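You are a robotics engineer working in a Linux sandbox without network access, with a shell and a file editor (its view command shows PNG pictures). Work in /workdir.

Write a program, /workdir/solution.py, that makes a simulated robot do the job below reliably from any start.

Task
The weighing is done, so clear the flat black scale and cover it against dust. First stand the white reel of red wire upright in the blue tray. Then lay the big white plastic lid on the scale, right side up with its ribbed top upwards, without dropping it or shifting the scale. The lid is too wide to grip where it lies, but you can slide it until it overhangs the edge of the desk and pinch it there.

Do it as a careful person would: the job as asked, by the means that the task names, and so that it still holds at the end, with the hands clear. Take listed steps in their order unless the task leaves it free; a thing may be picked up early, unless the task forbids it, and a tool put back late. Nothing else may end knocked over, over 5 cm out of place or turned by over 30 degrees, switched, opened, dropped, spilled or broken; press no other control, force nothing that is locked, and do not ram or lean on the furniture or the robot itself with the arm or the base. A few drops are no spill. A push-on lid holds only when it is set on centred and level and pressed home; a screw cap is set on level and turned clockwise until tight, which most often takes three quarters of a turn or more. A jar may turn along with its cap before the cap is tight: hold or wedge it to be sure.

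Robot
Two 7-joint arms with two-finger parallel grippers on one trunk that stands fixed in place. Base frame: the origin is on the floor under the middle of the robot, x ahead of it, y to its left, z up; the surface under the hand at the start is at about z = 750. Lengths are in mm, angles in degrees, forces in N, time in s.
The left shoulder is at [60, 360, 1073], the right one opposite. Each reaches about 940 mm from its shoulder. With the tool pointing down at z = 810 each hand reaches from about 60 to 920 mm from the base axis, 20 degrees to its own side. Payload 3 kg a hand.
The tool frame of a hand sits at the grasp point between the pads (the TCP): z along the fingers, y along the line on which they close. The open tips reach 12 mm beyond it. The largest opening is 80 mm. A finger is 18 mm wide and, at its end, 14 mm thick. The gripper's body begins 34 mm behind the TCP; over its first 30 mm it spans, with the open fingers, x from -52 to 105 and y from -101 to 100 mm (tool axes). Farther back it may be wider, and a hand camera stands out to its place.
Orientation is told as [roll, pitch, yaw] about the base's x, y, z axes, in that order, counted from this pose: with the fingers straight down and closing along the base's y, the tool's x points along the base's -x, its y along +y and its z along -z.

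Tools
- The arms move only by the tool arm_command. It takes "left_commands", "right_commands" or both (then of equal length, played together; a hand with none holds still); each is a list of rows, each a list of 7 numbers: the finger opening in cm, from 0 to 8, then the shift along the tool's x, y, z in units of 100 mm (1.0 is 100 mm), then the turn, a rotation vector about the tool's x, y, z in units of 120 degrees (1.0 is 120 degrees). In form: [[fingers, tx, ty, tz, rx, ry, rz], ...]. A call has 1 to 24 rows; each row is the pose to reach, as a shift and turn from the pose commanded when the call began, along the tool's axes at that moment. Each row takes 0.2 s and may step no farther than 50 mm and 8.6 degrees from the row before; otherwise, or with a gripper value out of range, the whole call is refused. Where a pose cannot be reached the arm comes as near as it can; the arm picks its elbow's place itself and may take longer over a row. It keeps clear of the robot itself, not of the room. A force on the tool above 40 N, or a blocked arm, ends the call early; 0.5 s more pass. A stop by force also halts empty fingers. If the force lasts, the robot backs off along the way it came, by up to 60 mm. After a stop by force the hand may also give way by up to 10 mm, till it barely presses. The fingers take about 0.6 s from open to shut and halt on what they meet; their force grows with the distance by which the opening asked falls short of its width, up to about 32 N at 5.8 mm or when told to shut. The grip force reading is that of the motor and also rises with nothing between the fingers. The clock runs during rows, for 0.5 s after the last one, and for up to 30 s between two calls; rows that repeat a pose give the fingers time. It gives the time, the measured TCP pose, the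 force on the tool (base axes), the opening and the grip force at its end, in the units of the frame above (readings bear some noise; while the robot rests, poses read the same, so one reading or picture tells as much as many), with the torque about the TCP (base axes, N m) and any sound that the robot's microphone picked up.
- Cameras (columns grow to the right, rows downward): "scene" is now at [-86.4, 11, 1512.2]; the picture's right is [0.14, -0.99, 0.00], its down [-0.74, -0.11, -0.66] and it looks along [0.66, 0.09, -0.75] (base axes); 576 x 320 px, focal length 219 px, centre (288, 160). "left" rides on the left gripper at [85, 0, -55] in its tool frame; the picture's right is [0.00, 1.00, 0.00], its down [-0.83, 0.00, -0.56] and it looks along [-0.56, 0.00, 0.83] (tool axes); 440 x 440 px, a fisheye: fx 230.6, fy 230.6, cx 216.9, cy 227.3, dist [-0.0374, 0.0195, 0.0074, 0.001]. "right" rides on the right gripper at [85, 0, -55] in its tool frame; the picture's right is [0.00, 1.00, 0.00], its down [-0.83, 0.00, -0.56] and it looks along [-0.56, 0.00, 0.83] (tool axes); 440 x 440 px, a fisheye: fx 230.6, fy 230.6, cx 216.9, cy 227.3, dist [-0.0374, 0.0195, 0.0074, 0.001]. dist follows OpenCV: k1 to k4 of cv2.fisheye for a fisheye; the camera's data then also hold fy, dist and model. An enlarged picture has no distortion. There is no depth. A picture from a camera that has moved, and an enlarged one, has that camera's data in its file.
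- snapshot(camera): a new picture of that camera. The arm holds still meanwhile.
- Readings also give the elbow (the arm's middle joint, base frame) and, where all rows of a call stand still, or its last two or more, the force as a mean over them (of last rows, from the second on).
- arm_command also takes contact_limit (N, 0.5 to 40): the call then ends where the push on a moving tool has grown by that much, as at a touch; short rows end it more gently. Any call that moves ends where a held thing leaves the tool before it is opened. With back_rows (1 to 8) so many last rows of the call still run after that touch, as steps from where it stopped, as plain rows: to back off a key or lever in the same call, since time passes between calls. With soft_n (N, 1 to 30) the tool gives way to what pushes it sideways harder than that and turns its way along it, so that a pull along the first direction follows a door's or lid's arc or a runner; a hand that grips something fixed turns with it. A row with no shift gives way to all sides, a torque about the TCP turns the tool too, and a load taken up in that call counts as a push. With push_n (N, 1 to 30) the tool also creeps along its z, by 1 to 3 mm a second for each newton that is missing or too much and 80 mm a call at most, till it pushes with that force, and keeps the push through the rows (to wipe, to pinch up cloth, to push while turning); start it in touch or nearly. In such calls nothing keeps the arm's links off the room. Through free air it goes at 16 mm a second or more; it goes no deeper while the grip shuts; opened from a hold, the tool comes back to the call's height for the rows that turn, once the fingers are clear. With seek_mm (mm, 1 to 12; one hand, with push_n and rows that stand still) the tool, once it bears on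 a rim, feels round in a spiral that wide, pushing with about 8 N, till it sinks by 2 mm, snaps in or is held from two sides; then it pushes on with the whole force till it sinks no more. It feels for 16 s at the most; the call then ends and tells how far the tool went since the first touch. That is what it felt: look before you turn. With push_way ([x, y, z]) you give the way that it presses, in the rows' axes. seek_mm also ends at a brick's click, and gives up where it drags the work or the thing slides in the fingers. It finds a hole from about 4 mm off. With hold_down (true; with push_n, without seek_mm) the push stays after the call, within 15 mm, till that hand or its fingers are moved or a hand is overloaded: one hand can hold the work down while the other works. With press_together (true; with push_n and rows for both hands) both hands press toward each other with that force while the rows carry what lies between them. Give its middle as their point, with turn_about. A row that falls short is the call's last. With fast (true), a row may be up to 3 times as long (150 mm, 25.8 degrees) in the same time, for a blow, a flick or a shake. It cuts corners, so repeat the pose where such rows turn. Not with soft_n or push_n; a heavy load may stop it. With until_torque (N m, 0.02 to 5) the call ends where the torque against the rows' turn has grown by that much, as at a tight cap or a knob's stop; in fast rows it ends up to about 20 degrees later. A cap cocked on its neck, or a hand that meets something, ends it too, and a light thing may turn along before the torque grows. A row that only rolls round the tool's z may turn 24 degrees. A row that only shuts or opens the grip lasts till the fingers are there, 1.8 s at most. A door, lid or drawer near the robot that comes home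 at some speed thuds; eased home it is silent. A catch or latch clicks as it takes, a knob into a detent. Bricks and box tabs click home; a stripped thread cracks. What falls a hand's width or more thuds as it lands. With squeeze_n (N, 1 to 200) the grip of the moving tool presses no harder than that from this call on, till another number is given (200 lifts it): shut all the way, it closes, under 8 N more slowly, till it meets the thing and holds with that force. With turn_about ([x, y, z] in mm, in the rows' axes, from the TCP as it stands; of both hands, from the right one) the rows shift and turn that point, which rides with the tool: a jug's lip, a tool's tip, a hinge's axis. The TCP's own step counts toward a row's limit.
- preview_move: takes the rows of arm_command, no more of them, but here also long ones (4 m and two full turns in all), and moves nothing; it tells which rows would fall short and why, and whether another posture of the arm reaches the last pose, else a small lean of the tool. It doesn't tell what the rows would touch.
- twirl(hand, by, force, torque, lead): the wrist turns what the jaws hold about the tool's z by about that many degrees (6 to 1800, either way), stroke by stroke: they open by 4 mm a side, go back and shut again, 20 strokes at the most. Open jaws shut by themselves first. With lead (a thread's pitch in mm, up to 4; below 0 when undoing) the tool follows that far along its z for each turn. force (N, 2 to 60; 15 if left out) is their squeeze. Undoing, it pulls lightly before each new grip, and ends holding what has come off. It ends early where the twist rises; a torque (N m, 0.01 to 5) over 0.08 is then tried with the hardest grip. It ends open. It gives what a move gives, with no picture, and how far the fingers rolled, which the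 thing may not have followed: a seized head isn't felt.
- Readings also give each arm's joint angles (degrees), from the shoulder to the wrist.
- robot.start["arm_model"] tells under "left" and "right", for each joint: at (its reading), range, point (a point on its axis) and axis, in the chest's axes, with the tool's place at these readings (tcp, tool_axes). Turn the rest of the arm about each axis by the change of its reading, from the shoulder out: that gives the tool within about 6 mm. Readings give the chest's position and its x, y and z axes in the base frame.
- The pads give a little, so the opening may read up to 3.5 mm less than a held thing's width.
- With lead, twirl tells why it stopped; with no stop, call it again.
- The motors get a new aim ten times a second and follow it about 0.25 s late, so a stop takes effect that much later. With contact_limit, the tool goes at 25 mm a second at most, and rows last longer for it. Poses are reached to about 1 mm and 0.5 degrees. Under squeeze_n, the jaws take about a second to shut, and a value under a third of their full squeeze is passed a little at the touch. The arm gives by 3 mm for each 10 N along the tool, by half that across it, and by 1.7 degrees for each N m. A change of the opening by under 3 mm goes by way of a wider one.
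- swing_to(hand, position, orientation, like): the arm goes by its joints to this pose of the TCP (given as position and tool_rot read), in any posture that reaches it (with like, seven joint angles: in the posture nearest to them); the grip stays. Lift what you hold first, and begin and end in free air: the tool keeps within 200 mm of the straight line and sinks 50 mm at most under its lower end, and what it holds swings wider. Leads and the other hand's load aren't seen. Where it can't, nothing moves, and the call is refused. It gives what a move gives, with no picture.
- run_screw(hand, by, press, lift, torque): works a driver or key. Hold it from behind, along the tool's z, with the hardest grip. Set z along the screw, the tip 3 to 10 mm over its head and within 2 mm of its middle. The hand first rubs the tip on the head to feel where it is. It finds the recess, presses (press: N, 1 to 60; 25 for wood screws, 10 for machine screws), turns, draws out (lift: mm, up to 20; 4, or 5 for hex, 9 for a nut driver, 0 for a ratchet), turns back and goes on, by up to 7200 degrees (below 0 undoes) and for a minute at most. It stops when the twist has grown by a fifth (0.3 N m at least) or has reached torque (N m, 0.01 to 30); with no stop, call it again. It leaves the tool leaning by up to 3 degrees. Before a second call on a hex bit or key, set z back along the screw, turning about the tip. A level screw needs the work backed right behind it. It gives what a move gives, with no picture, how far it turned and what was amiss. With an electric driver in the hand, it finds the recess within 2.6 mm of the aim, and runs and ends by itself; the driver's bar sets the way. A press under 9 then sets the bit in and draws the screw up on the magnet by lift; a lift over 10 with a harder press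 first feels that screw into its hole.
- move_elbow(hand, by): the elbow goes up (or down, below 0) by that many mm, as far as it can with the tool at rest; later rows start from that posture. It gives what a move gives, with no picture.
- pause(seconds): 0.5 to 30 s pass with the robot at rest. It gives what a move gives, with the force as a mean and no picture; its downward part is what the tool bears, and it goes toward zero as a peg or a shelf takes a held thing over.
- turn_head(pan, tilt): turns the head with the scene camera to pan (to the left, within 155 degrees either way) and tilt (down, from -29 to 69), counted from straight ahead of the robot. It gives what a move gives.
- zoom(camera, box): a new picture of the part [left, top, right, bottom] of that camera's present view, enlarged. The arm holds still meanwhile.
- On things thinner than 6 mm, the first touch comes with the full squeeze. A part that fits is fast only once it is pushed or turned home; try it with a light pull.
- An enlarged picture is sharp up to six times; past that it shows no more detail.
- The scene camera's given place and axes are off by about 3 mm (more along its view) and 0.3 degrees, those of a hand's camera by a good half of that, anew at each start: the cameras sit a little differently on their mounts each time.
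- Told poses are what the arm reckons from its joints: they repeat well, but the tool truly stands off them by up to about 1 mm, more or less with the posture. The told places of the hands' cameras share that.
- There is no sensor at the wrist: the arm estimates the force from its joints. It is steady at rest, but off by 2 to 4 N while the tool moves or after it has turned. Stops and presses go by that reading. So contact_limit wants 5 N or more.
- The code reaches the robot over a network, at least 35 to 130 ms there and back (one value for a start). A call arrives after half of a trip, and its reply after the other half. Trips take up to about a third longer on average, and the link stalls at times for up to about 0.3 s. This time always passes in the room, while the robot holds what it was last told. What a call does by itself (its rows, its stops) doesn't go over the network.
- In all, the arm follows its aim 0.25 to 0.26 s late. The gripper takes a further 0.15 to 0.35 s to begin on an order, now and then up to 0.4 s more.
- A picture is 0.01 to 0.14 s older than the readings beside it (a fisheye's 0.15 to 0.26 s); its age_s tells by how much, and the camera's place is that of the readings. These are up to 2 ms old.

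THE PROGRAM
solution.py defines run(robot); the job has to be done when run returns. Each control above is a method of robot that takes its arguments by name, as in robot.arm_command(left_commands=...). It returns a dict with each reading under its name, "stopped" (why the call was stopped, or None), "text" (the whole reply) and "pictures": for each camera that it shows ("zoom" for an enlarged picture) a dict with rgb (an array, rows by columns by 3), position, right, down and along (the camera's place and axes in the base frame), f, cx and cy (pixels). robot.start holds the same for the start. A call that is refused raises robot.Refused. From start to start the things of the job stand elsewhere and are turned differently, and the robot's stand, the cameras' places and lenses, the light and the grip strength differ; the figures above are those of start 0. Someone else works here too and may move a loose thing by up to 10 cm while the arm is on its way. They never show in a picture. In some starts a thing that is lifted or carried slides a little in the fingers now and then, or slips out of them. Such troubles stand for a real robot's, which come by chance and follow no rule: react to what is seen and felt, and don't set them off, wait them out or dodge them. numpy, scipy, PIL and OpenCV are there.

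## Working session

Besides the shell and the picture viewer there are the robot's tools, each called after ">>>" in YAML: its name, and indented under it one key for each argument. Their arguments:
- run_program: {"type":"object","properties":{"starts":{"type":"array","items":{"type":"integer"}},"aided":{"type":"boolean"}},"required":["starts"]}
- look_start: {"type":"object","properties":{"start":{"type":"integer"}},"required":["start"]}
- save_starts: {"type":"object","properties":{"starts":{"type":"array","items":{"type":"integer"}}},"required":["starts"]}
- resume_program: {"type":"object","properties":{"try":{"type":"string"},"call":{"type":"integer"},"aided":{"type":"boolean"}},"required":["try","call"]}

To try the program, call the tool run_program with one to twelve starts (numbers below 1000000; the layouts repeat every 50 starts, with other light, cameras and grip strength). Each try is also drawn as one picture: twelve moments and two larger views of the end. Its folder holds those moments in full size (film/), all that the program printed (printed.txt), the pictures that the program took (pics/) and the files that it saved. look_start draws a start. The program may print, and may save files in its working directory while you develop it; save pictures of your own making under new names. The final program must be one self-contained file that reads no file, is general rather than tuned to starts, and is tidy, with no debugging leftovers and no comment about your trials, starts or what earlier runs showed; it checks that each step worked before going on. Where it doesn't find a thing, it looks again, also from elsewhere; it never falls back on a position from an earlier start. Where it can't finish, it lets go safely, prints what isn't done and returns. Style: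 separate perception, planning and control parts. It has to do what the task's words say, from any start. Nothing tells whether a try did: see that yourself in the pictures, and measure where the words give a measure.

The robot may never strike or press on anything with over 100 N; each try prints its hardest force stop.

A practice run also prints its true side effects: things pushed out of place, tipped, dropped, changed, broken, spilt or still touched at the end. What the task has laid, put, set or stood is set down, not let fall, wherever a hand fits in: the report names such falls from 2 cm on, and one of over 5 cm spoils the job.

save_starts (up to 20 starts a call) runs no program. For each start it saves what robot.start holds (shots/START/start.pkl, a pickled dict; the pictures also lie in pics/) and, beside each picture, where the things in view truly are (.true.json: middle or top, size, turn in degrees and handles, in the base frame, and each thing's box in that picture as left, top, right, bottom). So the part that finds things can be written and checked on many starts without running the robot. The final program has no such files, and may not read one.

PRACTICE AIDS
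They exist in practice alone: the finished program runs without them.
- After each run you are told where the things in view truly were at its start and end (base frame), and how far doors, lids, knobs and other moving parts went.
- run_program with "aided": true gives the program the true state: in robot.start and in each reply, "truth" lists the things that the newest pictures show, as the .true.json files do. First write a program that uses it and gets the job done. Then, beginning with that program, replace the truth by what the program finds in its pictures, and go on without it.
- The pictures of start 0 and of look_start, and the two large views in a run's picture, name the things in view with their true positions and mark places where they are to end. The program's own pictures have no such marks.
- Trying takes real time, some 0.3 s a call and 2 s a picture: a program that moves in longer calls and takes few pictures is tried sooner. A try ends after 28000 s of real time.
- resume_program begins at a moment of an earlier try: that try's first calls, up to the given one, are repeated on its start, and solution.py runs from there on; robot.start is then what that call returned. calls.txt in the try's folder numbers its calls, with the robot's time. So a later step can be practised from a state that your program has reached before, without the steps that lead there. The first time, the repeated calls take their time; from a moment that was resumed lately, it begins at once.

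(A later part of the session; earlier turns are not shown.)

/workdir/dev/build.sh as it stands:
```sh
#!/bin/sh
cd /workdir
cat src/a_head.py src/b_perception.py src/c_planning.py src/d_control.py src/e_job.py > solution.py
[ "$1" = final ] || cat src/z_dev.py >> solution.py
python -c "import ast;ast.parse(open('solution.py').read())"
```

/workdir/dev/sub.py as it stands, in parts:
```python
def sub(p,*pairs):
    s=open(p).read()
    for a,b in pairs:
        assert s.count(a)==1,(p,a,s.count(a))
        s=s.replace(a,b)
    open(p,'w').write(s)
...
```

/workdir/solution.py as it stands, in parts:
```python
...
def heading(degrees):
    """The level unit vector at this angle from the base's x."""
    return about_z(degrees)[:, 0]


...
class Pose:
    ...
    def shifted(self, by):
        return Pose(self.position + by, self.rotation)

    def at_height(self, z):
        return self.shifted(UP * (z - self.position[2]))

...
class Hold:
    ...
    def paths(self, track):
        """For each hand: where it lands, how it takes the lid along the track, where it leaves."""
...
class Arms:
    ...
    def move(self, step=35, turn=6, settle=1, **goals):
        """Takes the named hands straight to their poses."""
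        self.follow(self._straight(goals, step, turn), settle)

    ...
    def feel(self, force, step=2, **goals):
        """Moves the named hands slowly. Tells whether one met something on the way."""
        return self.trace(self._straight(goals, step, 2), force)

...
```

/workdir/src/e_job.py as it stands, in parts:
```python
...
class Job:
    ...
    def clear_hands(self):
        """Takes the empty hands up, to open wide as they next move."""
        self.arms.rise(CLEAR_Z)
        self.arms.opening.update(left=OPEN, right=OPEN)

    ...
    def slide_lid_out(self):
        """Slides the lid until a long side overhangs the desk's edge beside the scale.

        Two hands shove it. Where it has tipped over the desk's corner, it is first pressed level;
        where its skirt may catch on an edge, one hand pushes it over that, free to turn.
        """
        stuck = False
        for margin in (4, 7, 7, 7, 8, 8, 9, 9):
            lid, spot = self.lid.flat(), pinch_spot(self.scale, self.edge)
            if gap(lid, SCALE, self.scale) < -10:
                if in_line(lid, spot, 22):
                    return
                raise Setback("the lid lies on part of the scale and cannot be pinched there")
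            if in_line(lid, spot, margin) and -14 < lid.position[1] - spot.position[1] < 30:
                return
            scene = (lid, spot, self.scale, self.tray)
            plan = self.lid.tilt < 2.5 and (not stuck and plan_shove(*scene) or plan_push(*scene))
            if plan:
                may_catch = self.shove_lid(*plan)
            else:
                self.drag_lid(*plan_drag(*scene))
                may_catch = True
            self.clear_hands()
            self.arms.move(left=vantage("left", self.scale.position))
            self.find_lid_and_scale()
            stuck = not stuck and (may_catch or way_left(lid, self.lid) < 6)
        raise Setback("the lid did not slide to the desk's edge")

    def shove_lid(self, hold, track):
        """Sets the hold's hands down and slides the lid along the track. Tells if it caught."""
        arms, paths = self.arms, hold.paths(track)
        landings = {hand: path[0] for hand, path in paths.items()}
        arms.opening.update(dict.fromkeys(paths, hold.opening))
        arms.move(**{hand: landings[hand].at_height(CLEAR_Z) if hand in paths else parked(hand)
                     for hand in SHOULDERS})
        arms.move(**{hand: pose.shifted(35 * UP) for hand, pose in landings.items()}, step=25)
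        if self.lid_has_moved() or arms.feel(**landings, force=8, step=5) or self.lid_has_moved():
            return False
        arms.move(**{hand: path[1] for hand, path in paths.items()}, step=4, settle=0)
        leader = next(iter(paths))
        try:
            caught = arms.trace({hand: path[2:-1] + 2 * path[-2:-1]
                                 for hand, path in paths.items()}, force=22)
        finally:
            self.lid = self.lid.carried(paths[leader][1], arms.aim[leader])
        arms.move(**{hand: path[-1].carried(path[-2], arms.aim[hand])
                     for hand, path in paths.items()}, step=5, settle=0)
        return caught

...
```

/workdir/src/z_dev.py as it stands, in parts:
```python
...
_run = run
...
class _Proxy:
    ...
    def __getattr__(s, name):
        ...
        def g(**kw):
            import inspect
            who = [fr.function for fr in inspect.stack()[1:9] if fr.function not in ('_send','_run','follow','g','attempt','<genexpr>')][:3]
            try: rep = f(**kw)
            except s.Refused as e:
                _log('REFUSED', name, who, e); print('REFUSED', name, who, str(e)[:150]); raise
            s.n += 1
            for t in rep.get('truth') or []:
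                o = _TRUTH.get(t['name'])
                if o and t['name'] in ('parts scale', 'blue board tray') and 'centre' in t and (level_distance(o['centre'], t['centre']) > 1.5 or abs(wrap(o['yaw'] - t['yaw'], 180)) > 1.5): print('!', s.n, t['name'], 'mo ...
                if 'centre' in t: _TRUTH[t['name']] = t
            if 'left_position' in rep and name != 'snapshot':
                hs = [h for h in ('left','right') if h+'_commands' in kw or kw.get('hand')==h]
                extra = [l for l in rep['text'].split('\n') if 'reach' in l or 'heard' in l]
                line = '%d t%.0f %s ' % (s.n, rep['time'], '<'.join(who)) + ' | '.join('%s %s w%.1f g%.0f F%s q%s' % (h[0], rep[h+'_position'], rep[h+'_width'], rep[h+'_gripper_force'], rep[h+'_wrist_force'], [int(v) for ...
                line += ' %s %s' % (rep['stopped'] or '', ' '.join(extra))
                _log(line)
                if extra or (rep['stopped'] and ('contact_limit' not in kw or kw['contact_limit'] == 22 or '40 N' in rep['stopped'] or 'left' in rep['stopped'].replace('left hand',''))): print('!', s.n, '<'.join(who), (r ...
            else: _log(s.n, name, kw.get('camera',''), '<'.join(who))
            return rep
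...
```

>>> run_program:
  starts: [222,272,322,34,134,184]
  aided: true

```text
start 222: the program ran to its end; ended at 268 s after 140 calls; force stops 0; side effects: none; picture: runs/055_start222/film.png
truly, at the start (base frame, mm): red wire reel middle [560.0, 152.0, 791.0], turned -90.0 degrees; blue board tray top [840.0, -100.0, 752.0], turned -90.0 degrees; box lid middle [508.0, -289.0, 761.0], turned 89.0 degrees; parts scale middle [560.0, 170.0, 759.0], turned 180.0 degrees; parts scale tare button middle [505.0, 256.0, 769.0], slid to -0.0 (shut 0.0, open 2.0); pliers middle [693.0, 418.0, 758.0], turned -84.0 degrees; bench supply voltage knob middle [896.0, 196.0, 812.0], turned to 0.0 degrees (shut 0.0, open 270.0); bench supply current limit knob middle [896.0, 245.0, 812.0], turned to 135.0 degrees (shut 0.0, open 270.0); cross screwdriver middle [845.0, 380.0, 765.0], turned -86.0 degrees; kit tester function knob middle [921.0, 329.0, 808.0], turned to 0.0 degrees (shut 0.0, open 270.0); black supply lead middle [887.0, 122.0, 752.0]; blue board tray middle [840.0, -100.0, 761.0], turned -90.0 degrees; red supply lead middle [894.0, 116.0, 752.0]; bench supply middle [973.0, 220.0, 815.0], turned -90.0 degrees
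truly, at the end (base frame, mm): red wire reel middle [842.0, -98.0, 775.0], turned -117.0 degrees; blue board tray top [840.0, -100.0, 752.0], turned -90.0 degrees; box lid middle [560.0, 142.0, 764.0], turned 91.0 degrees; blue board tray middle [840.0, -100.0, 761.0], turned -90.0 degrees; supply lead plug middle [770.0, 65.0, 753.0], turned -90.0 degrees; driver power lead middle [971.0, -108.0, 752.0]; number 4 gate lead middle [973.0, -110.0, 752.0]; number 2 gate lead middle [983.0, -109.0, 753.0]; number 3 gate lead middle [988.0, -104.0, 753.0]; number 1 gate lead middle [992.0, -100.0, 752.0]; 4A gate lead plug middle [997.0, -202.0, 753.0], turned -110.0 degrees; red plug middle [1006.0, -63.0, 753.0], turned 122.0 degrees; 2A gate lead plug middle [1013.0, -178.0, 753.0], turned 52.0 degrees; green plug middle [941.0, -310.0, 753.0], turned -53.0 degrees; 3A gate lead plug middle [1010.0, -197.0, 753.0], turned -133.0 degrees; driver board middle [990.0, -255.0, 760.0], turned 91.0 degrees
truly, parts that move: parts scale tare button slides from 0 (shut) to 2 (open) mm: -0 at the start, -0 to 0.1 on the way, 0.1 at the end; bench supply voltage knob turns from 0 (shut) to 270 (open) degrees: 0 at the start, 0 to 0 on the way, 0 at the end; bench supply current limit knob turns from 0 (shut) to 270 (open) degrees: 135 at the start, 135 to 135 on the way, 135 at the end; kit tester function knob turns from 0 (shut) to 270 (open) degrees: 0 at the start, 0 to 0 on the way, 0 at the end; bench supply power button slides from 0 (shut) to 2 (open) mm: -0 at the start, -0 to -0 on the way, -0 at the end
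Done: the reel stands in the tray and the lid covers the scale.

start 272: the program ran to its end; ended at 263 s after 140 calls; force stops 1, the hardest at 40 N; side effects: none; picture: runs/055_start272/film.png
truly, at the start (base frame, mm): red wire reel middle [560.0, 152.0, 791.0], turned -90.0 degrees; blue board tray top [840.0, -100.0, 752.0], turned -90.0 degrees; box lid middle [508.0, -289.0, 761.0], turned 89.0 degrees; parts scale middle [560.0, 170.0, 759.0], turned 180.0 degrees; parts scale tare button middle [505.0, 256.0, 769.0], slid to -0.0 (shut 0.0, open 2.0); blue board tray middle [840.0, -100.0, 761.0], turned -90.0 degrees
truly, at the end (base frame, mm): red wire reel middle [840.0, -102.0, 775.0], turned -117.0 degrees; blue board tray top [840.0, -100.0, 752.0], turned -90.0 degrees; box lid middle [555.0, 145.0, 764.0], turned 90.0 degrees; blue board tray middle [840.0, -100.0, 761.0], turned -90.0 degrees; supply lead plug middle [770.0, 65.0, 753.0], turned -90.0 degrees; driver power lead middle [971.0, -108.0, 752.0]; number 4 gate lead middle [973.0, -110.0, 752.0]; number 2 gate lead middle [983.0, -109.0, 753.0]; number 3 gate lead middle [988.0, -104.0, 753.0]; number 1 gate lead middle [992.0, -100.0, 752.0]; 4A gate lead plug middle [997.0, -202.0, 753.0], turned -110.0 degrees; red plug middle [1006.0, -63.0, 753.0], turned 122.0 degrees; green plug middle [941.0, -310.0, 753.0], turned -53.0 degrees; 2A gate lead plug middle [1013.0, -178.0, 753.0], turned 52.0 degrees; 3A gate lead plug middle [1010.0, -197.0, 753.0], turned -133.0 degrees; driver board middle [990.0, -255.0, 760.0], turned 91.0 degrees
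truly, parts that move: parts scale tare button slides from 0 (shut) to 2 (open) mm: -0 at the start, -0 to 0.1 on the way, 0.1 at the end; bench supply voltage knob turns from 0 (shut) to 270 (open) degrees: 0 at the start, 0 to 0 on the way, 0 at the end; bench supply current limit knob turns from 0 (shut) to 270 (open) degrees: 135 at the start, 135 to 135 on the way, 135 at the end; bench supply power button slides from 0 (shut) to 2 (open) mm: -0 at the start, -0 to -0 on the way, -0 at the end; kit tester function knob turns from 0 (shut) to 270 (open) degrees: 0 at the start, 0 to 0 on the way, 0 at the end
! 38 trace<feel<drag_lid stopped in row 17 (right hand): the force on the tool passed its limit at 40 N (the readings are from after th 
Done: the reel stands in the tray and the lid covers the scale.

start 322: the program ran to its end; ended at 257 s after 144 calls; force stops 1, the hardest at 40 N; side effects: none; picture: runs/055_start322/film.png
truly, at the start (base frame, mm): red wire reel middle [560.0, 152.0, 791.0], turned -90.0 degrees; blue board tray top [840.0, -100.0, 752.0], turned -90.0 degrees; box lid middle [508.0, -289.0, 761.0], turned 89.0 degrees; parts scale middle [560.0, 170.0, 759.0], turned 180.0 degrees; parts scale tare button middle [505.0, 256.0, 769.0], slid to -0.0 (shut 0.0, open 2.0); pliers middle [693.0, 418.0, 758.0], turned -84.0 degrees; bench supply current limit knob middle [896.0, 245.0, 812.0], turned to 135.0 degrees (shut 0.0, open 270.0); bench supply voltage knob middle [896.0, 196.0, 812.0], turned to 0.0 degrees (shut 0.0, open 270.0); cross screwdriver middle [845.0, 380.0, 765.0], turned -86.0 degrees; kit tester function knob middle [921.0, 329.0, 808.0], turned to 0.0 degrees (shut 0.0, open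 270.0); black supply lead middle [887.0, 122.0, 752.0]; red supply lead middle [894.0, 116.0, 752.0]
truly, at the end (base frame, mm): red wire reel middle [838.0, -99.0, 775.0], turned -117.0 degrees; blue board tray top [840.0, -100.0, 752.0], turned -90.0 degrees; box lid middle [557.0, 143.0, 764.0], turned 90.0 degrees; blue board tray middle [840.0, -100.0, 761.0], turned -90.0 degrees; supply lead plug middle [770.0, 65.0, 753.0], turned -90.0 degrees; driver power lead middle [971.0, -108.0, 752.0]; number 4 gate lead middle [973.0, -110.0, 752.0]; number 2 gate lead middle [983.0, -109.0, 753.0]; number 3 gate lead middle [988.0, -104.0, 753.0]; number 1 gate lead middle [992.0, -100.0, 752.0]; 4A gate lead plug middle [997.0, -202.0, 753.0], turned -110.0 degrees; red plug middle [1006.0, -63.0, 753.0], turned 122.0 degrees; 2A gate lead plug middle [1013.0, -178.0, 753.0], turned 52.0 degrees; green plug middle [941.0, -310.0, 753.0], turned -53.0 degrees; 3A gate lead plug middle [1010.0, -197.0, 753.0], turned -133.0 degrees; driver board middle [990.0, -255.0, 760.0], turned 91.0 degrees
truly, parts that move: parts scale tare button slides from 0 (shut) to 2 (open) mm: -0 at the start, -0 to 0.1 on the way, 0.1 at the end; bench supply current limit knob turns from 0 (shut) to 270 (open) degrees: 135 at the start, 135 to 135 on the way, 135 at the end; bench supply voltage knob turns from 0 (shut) to 270 (open) degrees: 0 at the start, 0 to 0 on the way, 0 at the end; kit tester function knob turns from 0 (shut) to 270 (open) degrees: 0 at the start, 0 to 0 on the way, 0 at the end; bench supply power button slides from 0 (shut) to 2 (open) mm: -0 at the start, -0 to -0 on the way, -0 at the end
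! 38 trace<feel<drag_lid stopped in row 19 (right hand): the force on the tool passed its limit at 40 N (the readings are from after th 
! 101 grip<ease_open<lay_lid_down  right hand out of reach, approached as far as the arm can: row 1 (row 1: the arm can't take that pose from this posture; short by 0.0 mm and 3.0 degrees)
Done: the reel stands in the tray and the lid covers the scale.

start 34: the program ran to its end; ended at 272 s after 146 calls; force stops 0; side effects: none; picture: runs/055_start34/film.png
truly, at the start (base frame, mm): red wire reel middle [610.0, 252.0, 791.0], turned -90.0 degrees; blue board tray top [890.0, 0.0, 752.0], turned -90.0 degrees; box lid middle [561.0, -196.0, 760.0], turned 91.0 degrees; parts scale middle [610.0, 270.0, 759.0], turned -180.0 degrees; parts scale tare button middle [555.0, 356.0, 769.0], slid to -0.0 (shut 0.0, open 2.0)
truly, at the end (base frame, mm): red wire reel middle [881.0, -5.0, 775.0], turned -114.0 degrees; blue board tray top [890.0, 0.0, 752.0], turned -90.0 degrees; box lid middle [606.0, 240.0, 764.0], turned 90.0 degrees; blue board tray middle [890.0, 0.0, 761.0], turned -90.0 degrees; supply lead plug middle [820.0, 165.0, 753.0], turned -90.0 degrees; driver power lead middle [1021.0, -8.0, 752.0]; number 4 gate lead middle [1023.0, -10.0, 752.0]; number 2 gate lead middle [1033.0, -9.0, 753.0]; number 3 gate lead middle [1038.0, -4.0, 753.0]; number 1 gate lead middle [1042.0, 0.0, 752.0]; 4A gate lead plug middle [1047.0, -102.0, 753.0], turned -110.0 degrees; green plug middle [991.0, -210.0, 753.0], turned -53.0 degrees; driver board middle [1040.0, -155.0, 760.0], turned 92.0 degrees; 2A gate lead plug middle [1063.0, -77.0, 753.0], turned 52.0 degrees; 3A gate lead plug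 middle [1060.0, -97.0, 753.0], turned -133.0 degrees; red plug middle [1056.0, 37.0, 753.0], turned 122.0 degrees
truly, parts that move: parts scale tare button slides from 0 (shut) to 2 (open) mm: -0 at the start, -0 to 0.1 on the way, 0.1 at the end; bench supply voltage knob turns from 0 (shut) to 270 (open) degrees: 0 at the start, 0 to 0 on the way, 0 at the end; bench supply current limit knob turns from 0 (shut) to 270 (open) degrees: 135 at the start, 135 to 135 on the way, 135 at the end; kit tester function knob turns from 0 (shut) to 270 (open) degrees: 0 at the start, 0 to 0 on the way, 0 at the end; bench supply power button slides from 0 (shut) to 2 (open) mm: -0 at the start, -0 to -0 on the way, -0 at the end
Done: the reel stands in the tray and the lid covers the scale.

start 134: the program ran to its end; ended at 263 s after 146 calls; force stops 0; side effects: none; picture: runs/055_start134/film.png
truly, at the start (base frame, mm): red wire reel middle [610.0, 252.0, 791.0], turned -90.0 degrees; blue board tray top [890.0, 0.0, 752.0], turned -90.0 degrees; box lid middle [561.0, -196.0, 760.0], turned 91.0 degrees; parts scale middle [610.0, 270.0, 759.0], turned 180.0 degrees; parts scale tare button middle [555.0, 356.0, 769.0], slid to -0.0 (shut 0.0, open 2.0); pliers middle [743.0, 518.0, 758.0], turned -84.0 degrees; bench supply voltage knob middle [946.0, 296.0, 812.0], turned to 0.0 degrees (shut 0.0, open 270.0); bench supply current limit knob middle [946.0, 345.0, 812.0], turned to 135.0 degrees (shut 0.0, open 270.0)
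truly, at the end (base frame, mm): red wire reel middle [882.0, -7.0, 775.0], turned -115.0 degrees; blue board tray top [890.0, 0.0, 752.0], turned -90.0 degrees; box lid middle [609.0, 243.0, 764.0], turned 90.0 degrees; blue board tray middle [890.0, 0.0, 761.0], turned -90.0 degrees; supply lead plug middle [820.0, 165.0, 753.0], turned -90.0 degrees; driver power lead middle [1021.0, -8.0, 752.0]; number 4 gate lead middle [1023.0, -10.0, 752.0]; number 2 gate lead middle [1033.0, -9.0, 753.0]; number 3 gate lead middle [1038.0, -4.0, 753.0]; number 1 gate lead middle [1042.0, 0.0, 752.0]; 4A gate lead plug middle [1047.0, -103.0, 753.0], turned -110.0 degrees; green plug middle [991.0, -210.0, 753.0], turned -53.0 degrees; driver board middle [1040.0, -155.0, 760.0], turned 91.0 degrees; 2A gate lead plug middle [1063.0, -78.0, 753.0], turned 52.0 degrees; 3A gate lead plug middle [1060.0, -97.0, 753.0], turned -133.0 degrees; red plug middle [1056.0, 37.0, 753.0], turned 122.0 degrees
truly, parts that move: parts scale tare button slides from 0 (shut) to 2 (open) mm: -0 at the start, -0 to 0.1 on the way, 0.1 at the end; bench supply voltage knob turns from 0 (shut) to 270 (open) degrees: 0 at the start, 0 to 0 on the way, 0 at the end; bench supply current limit knob turns from 0 (shut) to 270 (open) degrees: 135 at the start, 135 to 135 on the way, 135 at the end; kit tester function knob turns from 0 (shut) to 270 (open) degrees: 0 at the start, 0 to 0 on the way, 0 at the end; bench supply power button slides from 0 (shut) to 2 (open) mm: -0 at the start, -0 to -0 on the way, -0 at the end; pulse rate knob turns from 0 (shut) to 270 (open) degrees: 0 at the start, 0 to 0 on the way, 0 at the end
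! 56 trace<shove_lid<slide_lid_out stopped in row 3 (right hand): the force on the tool changed by as much as was asked; the commanded pose now l 
Done: the reel stands in the tray and the lid covers the scale.

start 184: the program ran to its end; ended at 278 s after 148 calls; force stops 0; side effects: none; picture: runs/055_start184/film.png
truly, at the start (base frame, mm): red wire reel middle [610.0, 252.0, 791.0], turned -90.0 degrees; blue board tray top [890.0, 0.0, 752.0], turned -90.0 degrees; box lid middle [561.0, -196.0, 760.0], turned 91.0 degrees; parts scale middle [610.0, 270.0, 759.0], turned 180.0 degrees; parts scale tare button middle [555.0, 356.0, 769.0], slid to -0.0 (shut 0.0, open 2.0); pliers middle [743.0, 518.0, 758.0], turned -84.0 degrees; bench supply voltage knob middle [946.0, 296.0, 812.0], turned to 0.0 degrees (shut 0.0, open 270.0); bench supply current limit knob middle [946.0, 345.0, 812.0], turned to 135.0 degrees (shut 0.0, open 270.0); black supply lead middle [937.0, 222.0, 752.0]; cross screwdriver middle [895.0, 480.0, 765.0], turned -86.0 degrees; red supply lead middle [944.0, 216.0, 752.0]; blue board tray middle [890.0, 0.0, 761.0], turned -90.0 degrees; kit tester function knob middle [971.0, 429.0, 808.0], turned to 0.0 degrees (shut 0.0, open 270.0)
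truly, at the end (base frame, mm): red wire reel middle [880.0, -4.0, 775.0], turned -110.0 degrees; blue board tray top [890.0, 0.0, 752.0], turned -90.0 degrees; box lid middle [608.0, 241.0, 764.0], turned 90.0 degrees; blue board tray middle [890.0, 0.0, 761.0], turned -90.0 degrees; supply lead plug middle [820.0, 165.0, 753.0], turned -90.0 degrees; driver power lead middle [1021.0, -8.0, 752.0]; number 4 gate lead middle [1023.0, -10.0, 752.0]; number 2 gate lead middle [1033.0, -9.0, 753.0]; number 3 gate lead middle [1038.0, -4.0, 753.0]; number 1 gate lead middle [1042.0, 0.0, 752.0]; 4A gate lead plug middle [1047.0, -103.0, 753.0], turned -110.0 degrees; green plug middle [991.0, -210.0, 753.0], turned -53.0 degrees; driver board middle [1040.0, -155.0, 760.0], turned 91.0 degrees; 2A gate lead plug middle [1063.0, -78.0, 753.0], turned 52.0 degrees; red plug middle [1056.0, 37.0, 753.0], turned 122.0 degrees; 3A gate lead plug middle [1060.0, -97.0, 753.0], turned -133.0 degrees
truly, parts that move: parts scale tare button slides from 0 (shut) to 2 (open) mm: -0 at the start, -0 to 0.1 on the way, 0.1 at the end; bench supply voltage knob turns from 0 (shut) to 270 (open) degrees: 0 at the start, 0 to 0 on the way, 0 at the end; bench supply current limit knob turns from 0 (shut) to 270 (open) degrees: 135 at the start, 135 to 135 on the way, 135 at the end; kit tester function knob turns from 0 (shut) to 270 (open) degrees: 0 at the start, 0 to 0 on the way, 0 at the end; bench supply power button slides from 0 (shut) to 2 (open) mm: -0 at the start, -0 to -0 on the way, -0 at the end
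Done: the reel stands in the tray and the lid covers the scale.
```

```bash
cd /workdir; for s in 272 322 222 34 134 184; do echo == $s; awk '/find_lid/{p=1} /pinch_lid/{exit} p' runs/055_start$s/log.txt | grep "trace<feel<drag\|trace<shove\|     lid\|move<drag" | grep -v " l \[4[45].*drag" | sed 's/ q\[[^]]*\]//g; s/ g0//g; s/the force on the tool//; s/; the commanded.*//; s/(\[[^]]*\], [-0-9.]*, .tilt[^)]*)//; s/(the readings.*//; s/<slide_lid_out//' | cut -c1-170 | grep -v "81[89]\.[0-9]\] w"; done
```

```text
== 272
     lid  ('TRUE', [508.0, -289.0, 761.0], 89.0, 5, [730.0, 791.0])
32 t53 move<drag_lid l [449.8, 540.2, 1100.8] w80.0 F[1.3, -0.3, -0.5] | r [584.8, -218.6, 899.1] w80.0 F[-1.6, -1.3, 1.0]  
34 t59 trace<feel<drag_lid r [585.7, -218.4, 781.8] w80.0 F[1.1, -0.2, 1.1] stopped in row 21 (right hand):  changed by as much as was asked
37 t61 move<drag_lid r [585.6, -218.6, 781.7] w79.8 F[1.1, 1.6, 6.6]  
38 t64 trace<feel<drag_lid r [588.8, -198.2, 781.9] w80.0 F[-1.3, -2.5, 1.8] stopped in row 17 (right hand):  passed its limit at 40 N 
     lid  ('TRUE', [512.0, -281.0, 761.0], 89.0, 5, [731.0, 792.0])
45 t76 move<drag_lid l [449.8, 540.3, 1100.7] w80.0 F[2.0, -0.6, -0.5] | r [589.6, -212.1, 899.9] w80.0 F[-0.9, -0.6, -1.4]  
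47 t83 trace<feel<drag_lid r [589.7, -212.1, 781.7] w80.0 F[-2.8, 0.7, 0.8] stopped in row 21 (right hand):  changed by as much as was asked
50 t84 move<drag_lid r [589.7, -212.1, 781.6] w80.0 F[-2.4, 0.2, 6.1]  
51 t86 trace<feel<drag_lid r [589.9, -202.5, 781.6] w79.9 F[0.0, 0.3, 0.4] stopped in row 8 (right hand):  changed by as much as was asked
     lid  ('TRUE', [514.0, -277.0, 762.0], 89.0, 0, [750.0, 773.0])
66 t110 trace<shove_lid l [374.2, 14.4, 770.7] w80.0 F[1.3, -1.6, 0.9] | r [631.5, -300.3, 770.2] w80.0 F[2.7, -0.2, 0.4]  
     lid  ('TRUE', [503.0, -143.0, 762.0], 90.0, 0, [750.0, 773.0])
== 322
     lid  ('TRUE', [508.0, -289.0, 761.0], 89.0, 5, [730.0, 791.0])
32 t52 move<drag_lid l [449.7, 540.6, 1100.0] w80.0 F[-1.1, -1.0, 0.6] | r [583.3, -216.7, 899.8] w80.0 F[-1.5, -1.8, 2.2]  
34 t58 trace<feel<drag_lid r [584.0, -216.7, 781.9] w80.0 F[1.3, -1.6, 0.8] stopped in row 21 (right hand):  changed by as much as was asked
37 t59 move<drag_lid r [583.5, -217.4, 781.6] w79.8 F[0.5, -0.9, 5.8]  
38 t63 trace<feel<drag_lid r [589.5, -193.6, 781.6] w80.0 F[0.3, -0.3, 2.2] stopped in row 19 (right hand):  passed its limit at 40 N 
     lid  ('TRUE', [514.0, -279.0, 762.0], 89.0, 0, [750.0, 773.0])
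53 t82 trace<shove_lid r [410.9, -440.1, 769.5] w0.0 g22 F[0.7, 0.9, 1.0]  
     lid  ('TRUE', [527.0, -257.0, 762.0], 89.0, 0, [750.0, 773.0])
69 t106 trace<shove_lid l [374.8, 12.5, 770.1] w80.0 F[0.2, -1.1, -0.7] | r [632.0, -301.9, 770.4] w80.0 F[-0.1, -1.8, -0.3]  
     lid  ('TRUE', [503.0, -145.0, 762.0], 90.0, 0, [750.0, 773.0])
== 222
     lid  ('TRUE', [508.0, -289.0, 761.0], 89.0, 5, [730.0, 791.0])
32 t54 move<drag_lid l [449.6, 540.5, 1100.1] w79.9 F[1.2, -1.2, 0.0] | r [583.0, -216.3, 899.8] w79.9 F[-3.2, -5.1, 2.4]  
34 t60 trace<feel<drag_lid r [582.9, -217.1, 781.9] w79.9 F[0.2, 0.5, 0.9] stopped in row 21 (right hand):  changed by as much as was asked
37 t61 move<drag_lid r [584.3, -216.8, 781.9] w79.9 F[-0.7, 0.5, 6.5]  
38 t64 trace<feel<drag_lid r [588.0, -202.6, 781.9] w79.9 F[-0.9, 0.1, -0.9] stopped in row 12 (right hand):  changed by as much as was asked
     lid  ('TRUE', [513.0, -282.0, 761.0], 89.0, 5, [731.0, 792.0])
45 t76 move<drag_lid l [449.3, 540.6, 1100.4] w79.9 F[0.6, -1.9, -1.4] | r [589.2, -211.1, 899.6] w79.9 F[-0.4, -0.5, -1.0]  
47 t83 trace<feel<drag_lid r [589.3, -210.9, 781.7] w79.9 F[-1.5, 1.8, 0.4] stopped in row 21 (right hand):  changed by as much as was asked
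50 t84 move<drag_lid r [589.7, -210.6, 781.6] w79.9 F[-2.5, 0.9, 7.0]  
51 t89 trace<feel<drag_lid r [597.3, -178.5, 781.8] w79.8 F[-1.5, -1.9, 10.2]  
     lid  ('TRUE', [521.0, -269.0, 762.0], 89.0, 0, [750.0, 773.0])
66 t113 trace<shove_lid l [379.3, 12.5, 769.3] w79.9 F[-2.1, 1.2, 0.5] | r [636.5, -302.0, 770.6] w79.9 F[1.2, -2.1, 0.8]  
     lid  ('TRUE', [507.0, -145.0, 762.0], 91.0, 0, [750.0, 773.0])
== 34
     lid  ('TRUE', [561.0, -196.0, 760.0], 91.0, 5, [730.0, 791.0])
35 t58 move<drag_lid l [450.5, 539.9, 1100.1] w79.9 F[-0.3, -0.7, -1.6] | r [638.4, -123.0, 900.1] w79.9 F[3.3, -0.7, -0.1]  
37 t65 trace<feel<drag_lid r [639.0, -123.9, 782.0] w79.9 F[0.8, 0.1, 0.6] stopped in row 22 (right hand):  changed by as much as was asked
40 t66 move<drag_lid r [639.3, -123.1, 781.8] w79.9 F[0.2, -0.1, 5.7]  
41 t71 trace<feel<drag_lid r [643.4, -94.3, 781.7] w79.9 F[0.6, 0.4, 0.4] stopped in row 22 (right hand):  changed by as much as was asked
     lid  ('TRUE', [566.0, -184.0, 762.0], 92.0, 5, [731.0, 792.0])
48 t82 move<drag_lid l [450.0, 540.2, 1099.3] w79.9 F[0.6, -0.7, 0.0] | r [644.9, -111.0, 899.7] w79.9 F[-0.1, -1.6, 1.1]  
50 t89 trace<feel<drag_lid r [645.2, -111.3, 781.7] w79.9 F[0.2, -1.0, -0.9] stopped in row 22 (right hand):  changed by as much as was asked
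53 t90 move<drag_lid r [645.0, -111.3, 781.7] w79.9 F[0.3, -1.4, 4.3]  
54 t94 trace<feel<drag_lid r [645.4, -95.2, 781.7] w79.9 F[-1.3, 1.1, 3.0] stopped in row 12 (right hand):  changed by as much as was asked
     lid  ('TRUE', [569.0, -178.0, 762.0], 92.0, 0, [750.0, 773.0])
69 t118 trace<shove_lid l [425.3, 110.0, 768.4] w79.9 F[-0.1, 0.5, 0.5] | r [680.4, -206.6, 769.6] w79.9 F[-1.2, -1.4, -0.2]  
     lid  ('TRUE', [553.0, -49.0, 762.0], 90.0, 0, [750.0, 773.0])
== 134
     lid  ('TRUE', [561.0, -196.0, 760.0], 91.0, 5, [730.0, 791.0])
35 t56 move<drag_lid l [450.5, 539.8, 1099.8] w79.9 F[0.4, 0.8, 0.6] | r [638.4, -128.1, 899.8] w79.9 F[2.0, 2.4, -4.3]  
37 t62 trace<feel<drag_lid r [639.1, -128.1, 782.3] w79.9 F[1.6, 0.4, 0.4] stopped in row 21 (right hand):  changed by as much as was asked
40 t63 move<drag_lid r [638.9, -127.7, 782.2] w79.9 F[1.3, -0.9, 5.2]  
41 t69 trace<feel<drag_lid r [645.4, -93.8, 782.3] w79.9 F[-0.4, -1.5, 6.9]  
     lid  ('TRUE', [569.0, -180.0, 762.0], 92.0, 0, [750.0, 774.0])
56 t87 trace<shove_lid r [434.9, -355.8, 769.7] w0.0 g23 F[0.5, 0.1, -0.6] stopped in row 3 (right hand):  changed by as much as was asked
     lid  ('TRUE', [570.0, -179.0, 762.0], 92.0, 0, [750.0, 773.0])
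72 t112 trace<shove_lid l [426.1, 113.6, 769.7] w79.9 F[-2.4, 2.1, 1.4] | r [681.6, -201.9, 773.0] w79.9 g1 F[2.1, -2.4, 0.1]  
     lid  ('TRUE', [554.0, -44.0, 762.0], 90.0, 0, [750.0, 773.0])
== 184
     lid  ('TRUE', [561.0, -196.0, 760.0], 91.0, 5, [730.0, 791.0])
37 t59 move<drag_lid l [449.7, 539.4, 1100.2] w79.9 F[0.7, -0.7, -1.9] | r [637.1, -124.8, 899.7] w79.9 F[-0.1, 1.8, -2.4]  
39 t65 trace<feel<drag_lid r [637.7, -124.7, 781.6] w79.9 F[0.0, 0.0, 1.4] stopped in row 21 (right hand):  changed by as much as was asked
42 t67 move<drag_lid r [637.5, -125.0, 781.5] w79.9 F[-1.3, 0.2, 5.9]  
43 t72 trace<feel<drag_lid r [643.7, -92.4, 781.6] w79.9 F[-0.4, -0.8, 6.9]  
     lid  ('TRUE', [567.0, -185.0, 761.0], 92.0, 5, [731.0, 792.0])
50 t83 move<drag_lid l [449.4, 539.3, 1099.9] w79.9 F[1.4, -2.0, -2.4] | r [641.7, -115.0, 899.8] w79.9 F[0.7, -0.3, 0.4]  
52 t90 trace<feel<drag_lid r [642.0, -114.9, 781.6] w79.9 F[-0.3, 0.0, 0.8] stopped in row 21 (right hand):  changed by as much as was asked
55 t91 move<drag_lid r [642.9, -113.8, 781.5] w79.9 F[-1.9, -0.6, 7.1]  
56 t96 trace<feel<drag_lid r [648.8, -81.6, 781.5] w79.6 F[0.2, -2.9, 7.8]  
     lid  ('TRUE', [574.0, -173.0, 762.0], 92.0, 0, [750.0, 773.0])
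71 t121 trace<shove_lid l [424.3, 111.3, 770.7] w79.9 F[-0.2, 2.6, -0.9] | r [680.8, -204.4, 770.6] w79.9 F[-0.8, -0.5, 2.1]  
     lid  ('TRUE', [553.0, -47.0, 762.0], 90.0, 0, [750.0, 773.0])
```

```bash
cd /workdir; python - <<'E'
exec(open('dev/sub.py').read())
sub('src/e_job.py',
('''        for margin in (4, 7, 7, 7, 8, 8, 9, 9):
''','''        for count, margin in enumerate((4, 7, 7, 7, 8, 8, 9, 9)):
'''),
('''may_catch = self.shove_lid(*plan)''','''may_catch = self.shove_lid(*plan, force=22 + 2 * count)'''),
('''    def shove_lid(self, hold, track):''','''    def shove_lid(self, hold, track, force):'''),
('''for hand, path in paths.items()}, force=22)''','''for hand, path in paths.items()}, force)'''))
sub('src/z_dev.py',("kw['contact_limit'] == 22","kw['contact_limit'] >= 22"))
E
cat > dev/e13.py <<'E'

# experiment, development only
def run(robot):
    job = Job(_Proxy(robot)); a = job.arms
    base = a.aim['right'].at_height(a.aim['right'].position[2] - 1.8)
    for k in range(1, 33):
        s = a._run({'right': [base.shifted(k * heading(78))] * 2})
        print(k, bool(s), a.reading['right_position'], a.reading['right_wrist_force'])
        if s or np.linalg.norm(a.reading['right_wrist_force']) > 32: break
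    job.clear_hands()
E
dev/build.sh; cat dev/e13.py >> solution.py
```

```text
(no output)
```

>>> resume_program:
  try: "055_start272"
  call: 37
  aided: true

```text
start 272: the program ran to its end; ended at 94 s after 33 calls; force stops 0; side effects: none; picture: runs/056_start272/film.png
truly, at the start (base frame, mm): red wire reel middle [560.0, 152.0, 791.0], turned -90.0 degrees; blue board tray top [840.0, -100.0, 752.0], turned -90.0 degrees; box lid middle [508.0, -289.0, 761.0], turned 89.0 degrees; parts scale middle [560.0, 170.0, 759.0], turned 180.0 degrees; parts scale tare button middle [505.0, 256.0, 769.0], slid to -0.0 (shut 0.0, open 2.0); blue board tray middle [840.0, -100.0, 761.0], turned -90.0 degrees
truly, at the end (base frame, mm): red wire reel middle [840.0, -102.0, 775.0], turned -117.0 degrees; blue board tray top [840.0, -100.0, 752.0], turned -90.0 degrees; box lid middle [516.0, -274.0, 762.0], turned 89.0 degrees; parts scale middle [560.0, 170.0, 759.0], turned 180.0 degrees; blue board tray middle [840.0, -100.0, 761.0], turned -90.0 degrees; supply lead plug middle [770.0, 65.0, 753.0], turned -90.0 degrees; number 4 gate lead middle [973.0, -110.0, 752.0]; number 2 gate lead middle [983.0, -109.0, 753.0]; driver board middle [990.0, -255.0, 760.0], turned 91.0 degrees; number 3 gate lead middle [988.0, -104.0, 753.0]; pliers middle [693.0, 418.0, 758.0], turned -84.0 degrees; parts scale tare button middle [505.0, 256.0, 769.0], slid to -0.0 (shut 0.0, open 2.0)
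truly, parts that move: parts scale tare button slides from 0 (shut) to 2 (open) mm: -0 at the start, -0 to -0 on the way, -0 at the end; bench supply voltage knob turns from 0 (shut) to 270 (open) degrees: 0 at the start, 0 to 0 on the way, 0 at the end; bench supply current limit knob turns from 0 (shut) to 270 (open) degrees: 135 at the start, 135 to 135 on the way, 135 at the end; kit tester function knob turns from 0 (shut) to 270 (open) degrees: 0 at the start, 0 to 0 on the way, 0 at the end
1 False [585.8, -219.0, 781.8] [-0.6, -0.5, 11.5]
2 False [585.8, -219.0, 781.8] [-0.7, -2.8, 11.8]
3 False [586.4, -216.7, 781.9] [-2.1, -1.1, 12.2]
4 False [586.4, -216.7, 781.9] [-1.8, -3.1, 12.0]
5 False [586.4, -214.9, 781.8] [-1.3, -2.0, 12.9]
6 False [586.4, -214.9, 781.8] [-1.5, -3.1, 13.1]
7 False [587.3, -212.9, 781.8] [-1.9, -2.9, 14.3]
8 False [587.3, -212.9, 781.8] [-1.7, -3.3, 14.3]
9 False [587.2, -211.5, 781.7] [-1.5, -4.1, 13.9]
10 False [587.5, -210.1, 781.9] [-1.8, -3.1, 13.5]
11 False [588.4, -208.3, 781.8] [-2.0, -0.3, 13.4]
12 False [588.4, -208.3, 781.8] [-2.2, -2.0, 14.0]
13 False [588.3, -207.8, 781.9] [-1.7, -2.6, 14.3]
14 False [588.4, -206.9, 782.0] [-1.6, -2.6, 14.4]
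15 False [588.3, -205.3, 781.9] [-1.2, -3.0, 13.6]
16 False [588.7, -203.8, 781.7] [-3.0, -2.4, 13.5]
17 False [588.7, -203.8, 781.7] [-1.4, -3.8, 13.3]
18 False [589.1, -202.3, 782.0] [-2.9, -3.5, 14.3]
19 False [589.1, -201.6, 782.0] [-1.1, -4.4, 14.3]
20 False [589.4, -199.5, 781.7] [-1.1, -1.7, 13.7]
21 False [589.4, -199.4, 781.7] [-0.3, -3.5, 14.0]
22 False [590.1, -197.4, 781.7] [-1.5, -1.7, 13.8]
23 False [590.1, -197.4, 781.7] [-0.9, -3.5, 13.9]
24 False [590.3, -196.3, 781.8] [-1.3, -4.3, 14.5]
25 False [591.1, -193.9, 781.6] [1.3, -1.5, 12.9]
26 False [591.1, -193.9, 781.6] [-1.2, -3.0, 14.0]
27 False [591.1, -193.9, 781.6] [-1.1, -5.1, 14.2]
28 False [591.1, -191.7, 781.6] [-0.7, -3.6, 13.3]
29 False [591.1, -191.7, 781.6] [-0.7, -4.6, 13.5]
30 False [592.0, -189.6, 781.8] [-1.4, -1.8, 12.4]
31 False [592.0, -189.6, 781.8] [-1.4, -3.9, 12.2]
32 False [592.1, -188.7, 781.8] [-1.3, -3.3, 12.0]
```

```bash
cd /workdir; cat > dev/e14.py <<'E'

# experiment, development only
def run(robot):
    job = Job(_Proxy(robot)); a = job.arms
    base = a.aim['right'].at_height(a.aim['right'].position[2] - 5.5)
    a.move(right=base); print('press', a.reading['right_wrist_force'])
    s = a.feel(right=base.shifted(45 * heading(78)), force=20, step=1.5)
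    print(s, (a.reading['stopped'] or '')[:80], a.reading['right_position'], a.reading['right_wrist_force'])
    job.clear_hands()
E
dev/build.sh; cat dev/e14.py >> solution.py
```

```text
(no output)
```

>>> resume_program:
  try: "055_start272"
  call: 37
  aided: true

```text
start 272: the program ran to its end; ended at 65 s after 3 calls; force stops 1, the hardest at 40 N; side effects: none; picture: runs/057_start272/film.png
truly, at the start (base frame, mm): red wire reel middle [560.0, 152.0, 791.0], turned -90.0 degrees; blue board tray top [840.0, -100.0, 752.0], turned -90.0 degrees; box lid middle [508.0, -289.0, 761.0], turned 89.0 degrees; parts scale middle [560.0, 170.0, 759.0], turned 180.0 degrees; parts scale tare button middle [505.0, 256.0, 769.0], slid to -0.0 (shut 0.0, open 2.0); blue board tray middle [840.0, -100.0, 761.0], turned -90.0 degrees
truly, at the end (base frame, mm): red wire reel middle [840.0, -102.0, 775.0], turned -117.0 degrees; blue board tray top [840.0, -100.0, 752.0], turned -90.0 degrees; box lid middle [510.0, -287.0, 761.0], turned 89.0 degrees; parts scale middle [560.0, 170.0, 759.0], turned 180.0 degrees; blue board tray middle [840.0, -100.0, 761.0], turned -90.0 degrees; supply lead plug middle [770.0, 65.0, 753.0], turned -90.0 degrees; driver board middle [990.0, -255.0, 760.0], turned 91.0 degrees; number 4 gate lead middle [973.0, -110.0, 752.0]; pliers middle [693.0, 418.0, 758.0], turned -84.0 degrees; number 2 gate lead middle [983.0, -109.0, 753.0]; parts scale tare button middle [505.0, 256.0, 769.0], slid to -0.0 (shut 0.0, open 2.0); number 3 gate lead middle [988.0, -104.0, 753.0]
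truly, parts that move: parts scale tare button slides from 0 (shut) to 2 (open) mm: -0 at the start, -0 to -0 on the way, -0 at the end
press [-4.4, 0.6, 20.6]
! 2 trace<feel<run stopped in row 5 (right hand): the force on the tool passed its limit at 40 N (the readings are from after the 
True stopped in row 5 (right hand): the force on the tool passed its limit at 40 N (t [588.3, -216.4, 782.0] [-2.9, -0.7, 1.1]
```

>>> resume_program:
  try: "055_start322"
  call: 37
  aided: true

```text
start 322: the program ran to its end; ended at 63 s after 3 calls; force stops 0; side effects: none; picture: runs/058_start322/film.png
truly, at the start (base frame, mm): red wire reel middle [560.0, 152.0, 791.0], turned -90.0 degrees; blue board tray top [840.0, -100.0, 752.0], turned -90.0 degrees; box lid middle [508.0, -289.0, 761.0], turned 89.0 degrees; parts scale middle [560.0, 170.0, 759.0], turned 180.0 degrees; parts scale tare button middle [505.0, 256.0, 769.0], slid to -0.0 (shut 0.0, open 2.0); pliers middle [693.0, 418.0, 758.0], turned -84.0 degrees; bench supply current limit knob middle [896.0, 245.0, 812.0], turned to 135.0 degrees (shut 0.0, open 270.0); bench supply voltage knob middle [896.0, 196.0, 812.0], turned to 0.0 degrees (shut 0.0, open 270.0); cross screwdriver middle [845.0, 380.0, 765.0], turned -86.0 degrees; kit tester function knob middle [921.0, 329.0, 808.0], turned to 0.0 degrees (shut 0.0, open 270.0); black supply lead middle [887.0, 122.0, 752.0]; red supply lead middle [894.0, 116.0, 752.0]
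truly, at the end (base frame, mm): red wire reel middle [838.0, -99.0, 775.0], turned -117.0 degrees; blue board tray top [840.0, -100.0, 752.0], turned -90.0 degrees; box lid middle [509.0, -288.0, 761.0], turned 88.0 degrees; parts scale middle [560.0, 170.0, 759.0], turned 180.0 degrees; blue board tray middle [840.0, -100.0, 761.0], turned -90.0 degrees; supply lead plug middle [770.0, 65.0, 753.0], turned -90.0 degrees; number 4 gate lead middle [973.0, -110.0, 752.0]; driver board middle [990.0, -255.0, 760.0], turned 91.0 degrees; pliers middle [693.0, 418.0, 758.0], turned -84.0 degrees; number 2 gate lead middle [983.0, -109.0, 753.0]; parts scale tare button middle [505.0, 256.0, 769.0], slid to -0.0 (shut 0.0, open 2.0); number 3 gate lead middle [988.0, -104.0, 753.0]; number 1 gate lead middle [992.0, -100.0, 752.0]
truly, parts that move: parts scale tare button slides from 0 (shut) to 2 (open) mm: -0 at the start, -0 to -0 on the way, -0 at the end; bench supply current limit knob turns from 0 (shut) to 270 (open) degrees: 135 at the start, 135 to 135 on the way, 135 at the end; bench supply voltage knob turns from 0 (shut) to 270 (open) degrees: 0 at the start, 0 to 0 on the way, 0 at the end; kit tester function knob turns from 0 (shut) to 270 (open) degrees: 0 at the start, 0 to 0 on the way, 0 at the end
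press [-2.7, -4.5, 19.3]
True stopped in row 3 (right hand): the force on the tool changed by as much as was a [585.0, -216.3, 781.8] [-1.3, 1.9, 0.3]
```

>>> resume_program:
  try: "055_start34"
  call: 40
  aided: true

```text
start 34: the program ran to its end; ended at 70 s after 3 calls; force stops 1, the hardest at 40 N; side effects: none; picture: runs/059_start34/film.png
truly, at the start (base frame, mm): red wire reel middle [610.0, 252.0, 791.0], turned -90.0 degrees; blue board tray top [890.0, 0.0, 752.0], turned -90.0 degrees; box lid middle [561.0, -196.0, 760.0], turned 91.0 degrees; parts scale middle [610.0, 270.0, 759.0], turned -180.0 degrees; parts scale tare button middle [555.0, 356.0, 769.0], slid to -0.0 (shut 0.0, open 2.0)
truly, at the end (base frame, mm): red wire reel middle [881.0, -5.0, 775.0], turned -114.0 degrees; blue board tray top [890.0, 0.0, 752.0], turned -90.0 degrees; box lid middle [562.0, -195.0, 761.0], turned 91.0 degrees; parts scale middle [610.0, 270.0, 759.0], turned 180.0 degrees; blue board tray middle [890.0, 0.0, 761.0], turned -90.0 degrees; supply lead plug middle [820.0, 165.0, 753.0], turned -90.0 degrees; parts scale tare button middle [555.0, 356.0, 769.0], slid to -0.0 (shut 0.0, open 2.0); driver board middle [1040.0, -155.0, 760.0], turned 92.0 degrees; number 4 gate lead middle [1023.0, -10.0, 752.0]; number 2 gate lead middle [1033.0, -9.0, 753.0]; number 3 gate lead middle [1038.0, -4.0, 753.0]; number 1 gate lead middle [1042.0, 0.0, 752.0]; pliers middle [743.0, 518.0, 758.0], turned -84.0 degrees
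truly, parts that move: parts scale tare button slides from 0 (shut) to 2 (open) mm: -0 at the start, -0 to -0 on the way, -0 at the end; bench supply voltage knob turns from 0 (shut) to 270 (open) degrees: 0 at the start, 0 to 0 on the way, 0 at the end; bench supply current limit knob turns from 0 (shut) to 270 (open) degrees: 135 at the start, 135 to 135 on the way, 135 at the end; kit tester function knob turns from 0 (shut) to 270 (open) degrees: 0 at the start, 0 to 0 on the way, 0 at the end
press [-4.6, -2.7, 17.8]
! 2 trace<feel<run stopped in row 3 (right hand): the force on the tool passed its limit at 40 N (the readings are from after the 
True stopped in row 3 (right hand): the force on the tool passed its limit at 40 N (t [640.3, -122.3, 781.9] [-0.1, 0.4, -0.1]
```

```bash
cd /workdir; dev/build.sh; sed 's/- 5.5/- 2.2/; s/step=1.5/step=0.8/' dev/e14.py >> solution.py
```

```text
(no output)
```

>>> resume_program:
  try: "055_start272"
  call: 37
  aided: true

```text
start 272: the program ran to its end; ended at 67 s after 3 calls; force stops 0; side effects: none; picture: runs/060_start272/film.png
truly, at the start (base frame, mm): red wire reel middle [560.0, 152.0, 791.0], turned -90.0 degrees; blue board tray top [840.0, -100.0, 752.0], turned -90.0 degrees; box lid middle [508.0, -289.0, 761.0], turned 89.0 degrees; parts scale middle [560.0, 170.0, 759.0], turned 180.0 degrees; parts scale tare button middle [505.0, 256.0, 769.0], slid to -0.0 (shut 0.0, open 2.0); blue board tray middle [840.0, -100.0, 761.0], turned -90.0 degrees
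truly, at the end (base frame, mm): red wire reel middle [840.0, -102.0, 775.0], turned -117.0 degrees; blue board tray top [840.0, -100.0, 752.0], turned -90.0 degrees; box lid middle [510.0, -285.0, 761.0], turned 89.0 degrees; parts scale middle [560.0, 170.0, 759.0], turned 180.0 degrees; blue board tray middle [840.0, -100.0, 761.0], turned -90.0 degrees; supply lead plug middle [770.0, 65.0, 753.0], turned -90.0 degrees; number 4 gate lead middle [973.0, -110.0, 752.0]; driver board middle [990.0, -255.0, 760.0], turned 91.0 degrees; pliers middle [693.0, 418.0, 758.0], turned -84.0 degrees; number 2 gate lead middle [983.0, -109.0, 753.0]; number 3 gate lead middle [988.0, -104.0, 753.0]; parts scale tare button middle [505.0, 256.0, 769.0], slid to -0.0 (shut 0.0, open 2.0); number 1 gate lead middle [992.0, -100.0, 752.0]
truly, parts that move: parts scale tare button slides from 0 (shut) to 2 (open) mm: -0 at the start, -0 to -0 on the way, -0 at the end
press [-0.5, 1.7, 11.2]
True stopped in row 15 (right hand): the force on the tool changed by as much as was  [587.7, -210.9, 782.0] [-1.4, -0.8, -0.3]
```

>>> resume_program:
  try: "055_start322"
  call: 37
  aided: true

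```text
start 322: the program ran to its end; ended at 64 s after 3 calls; force stops 1, the hardest at 40 N; side effects: none; picture: runs/061_start322/film.png
truly, at the start (base frame, mm): red wire reel middle [560.0, 152.0, 791.0], turned -90.0 degrees; blue board tray top [840.0, -100.0, 752.0], turned -90.0 degrees; box lid middle [508.0, -289.0, 761.0], turned 89.0 degrees; parts scale middle [560.0, 170.0, 759.0], turned 180.0 degrees; parts scale tare button middle [505.0, 256.0, 769.0], slid to -0.0 (shut 0.0, open 2.0); pliers middle [693.0, 418.0, 758.0], turned -84.0 degrees; bench supply current limit knob middle [896.0, 245.0, 812.0], turned to 135.0 degrees (shut 0.0, open 270.0); bench supply voltage knob middle [896.0, 196.0, 812.0], turned to 0.0 degrees (shut 0.0, open 270.0); cross screwdriver middle [845.0, 380.0, 765.0], turned -86.0 degrees; kit tester function knob middle [921.0, 329.0, 808.0], turned to 0.0 degrees (shut 0.0, open 270.0); black supply lead middle [887.0, 122.0, 752.0]; red supply lead middle [894.0, 116.0, 752.0]
truly, at the end (base frame, mm): red wire reel middle [838.0, -99.0, 775.0], turned -117.0 degrees; blue board tray top [840.0, -100.0, 752.0], turned -90.0 degrees; box lid middle [510.0, -286.0, 761.0], turned 89.0 degrees; parts scale middle [560.0, 170.0, 759.0], turned 180.0 degrees; blue board tray middle [840.0, -100.0, 761.0], turned -90.0 degrees; supply lead plug middle [770.0, 65.0, 753.0], turned -90.0 degrees; driver power lead middle [971.0, -108.0, 752.0]; number 4 gate lead middle [973.0, -110.0, 752.0]; driver board middle [990.0, -255.0, 760.0], turned 91.0 degrees; pliers middle [693.0, 418.0, 758.0], turned -84.0 degrees; number 2 gate lead middle [983.0, -109.0, 753.0]; parts scale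 tare button middle [505.0, 256.0, 769.0], slid to -0.0 (shut 0.0, open 2.0); number 3 gate lead middle [988.0, -104.0, 753.0]; number 1 gate lead middle [992.0, -100.0, 752.0]
truly, parts that move: parts scale tare button slides from 0 (shut) to 2 (open) mm: -0 at the start, -0 to -0 on the way, -0 at the end; bench supply current limit knob turns from 0 (shut) to 270 (open) degrees: 135 at the start, 135 to 135 on the way, 135 at the end; bench supply voltage knob turns from 0 (shut) to 270 (open) degrees: 0 at the start, 0 to 0 on the way, 0 at the end; kit tester function knob turns from 0 (shut) to 270 (open) degrees: 0 at the start, 0 to 0 on the way, 0 at the end
press [-2.4, -3.4, 11.5]
! 2 trace<feel<run stopped in row 11 (right hand): the force on the tool passed its limit at 40 N (the readings are from after th 
True stopped in row 11 (right hand): the force on the tool passed its limit at 40 N ( [585.6, -211.4, 781.6] [-1.5, 0.5, 2.0]
```

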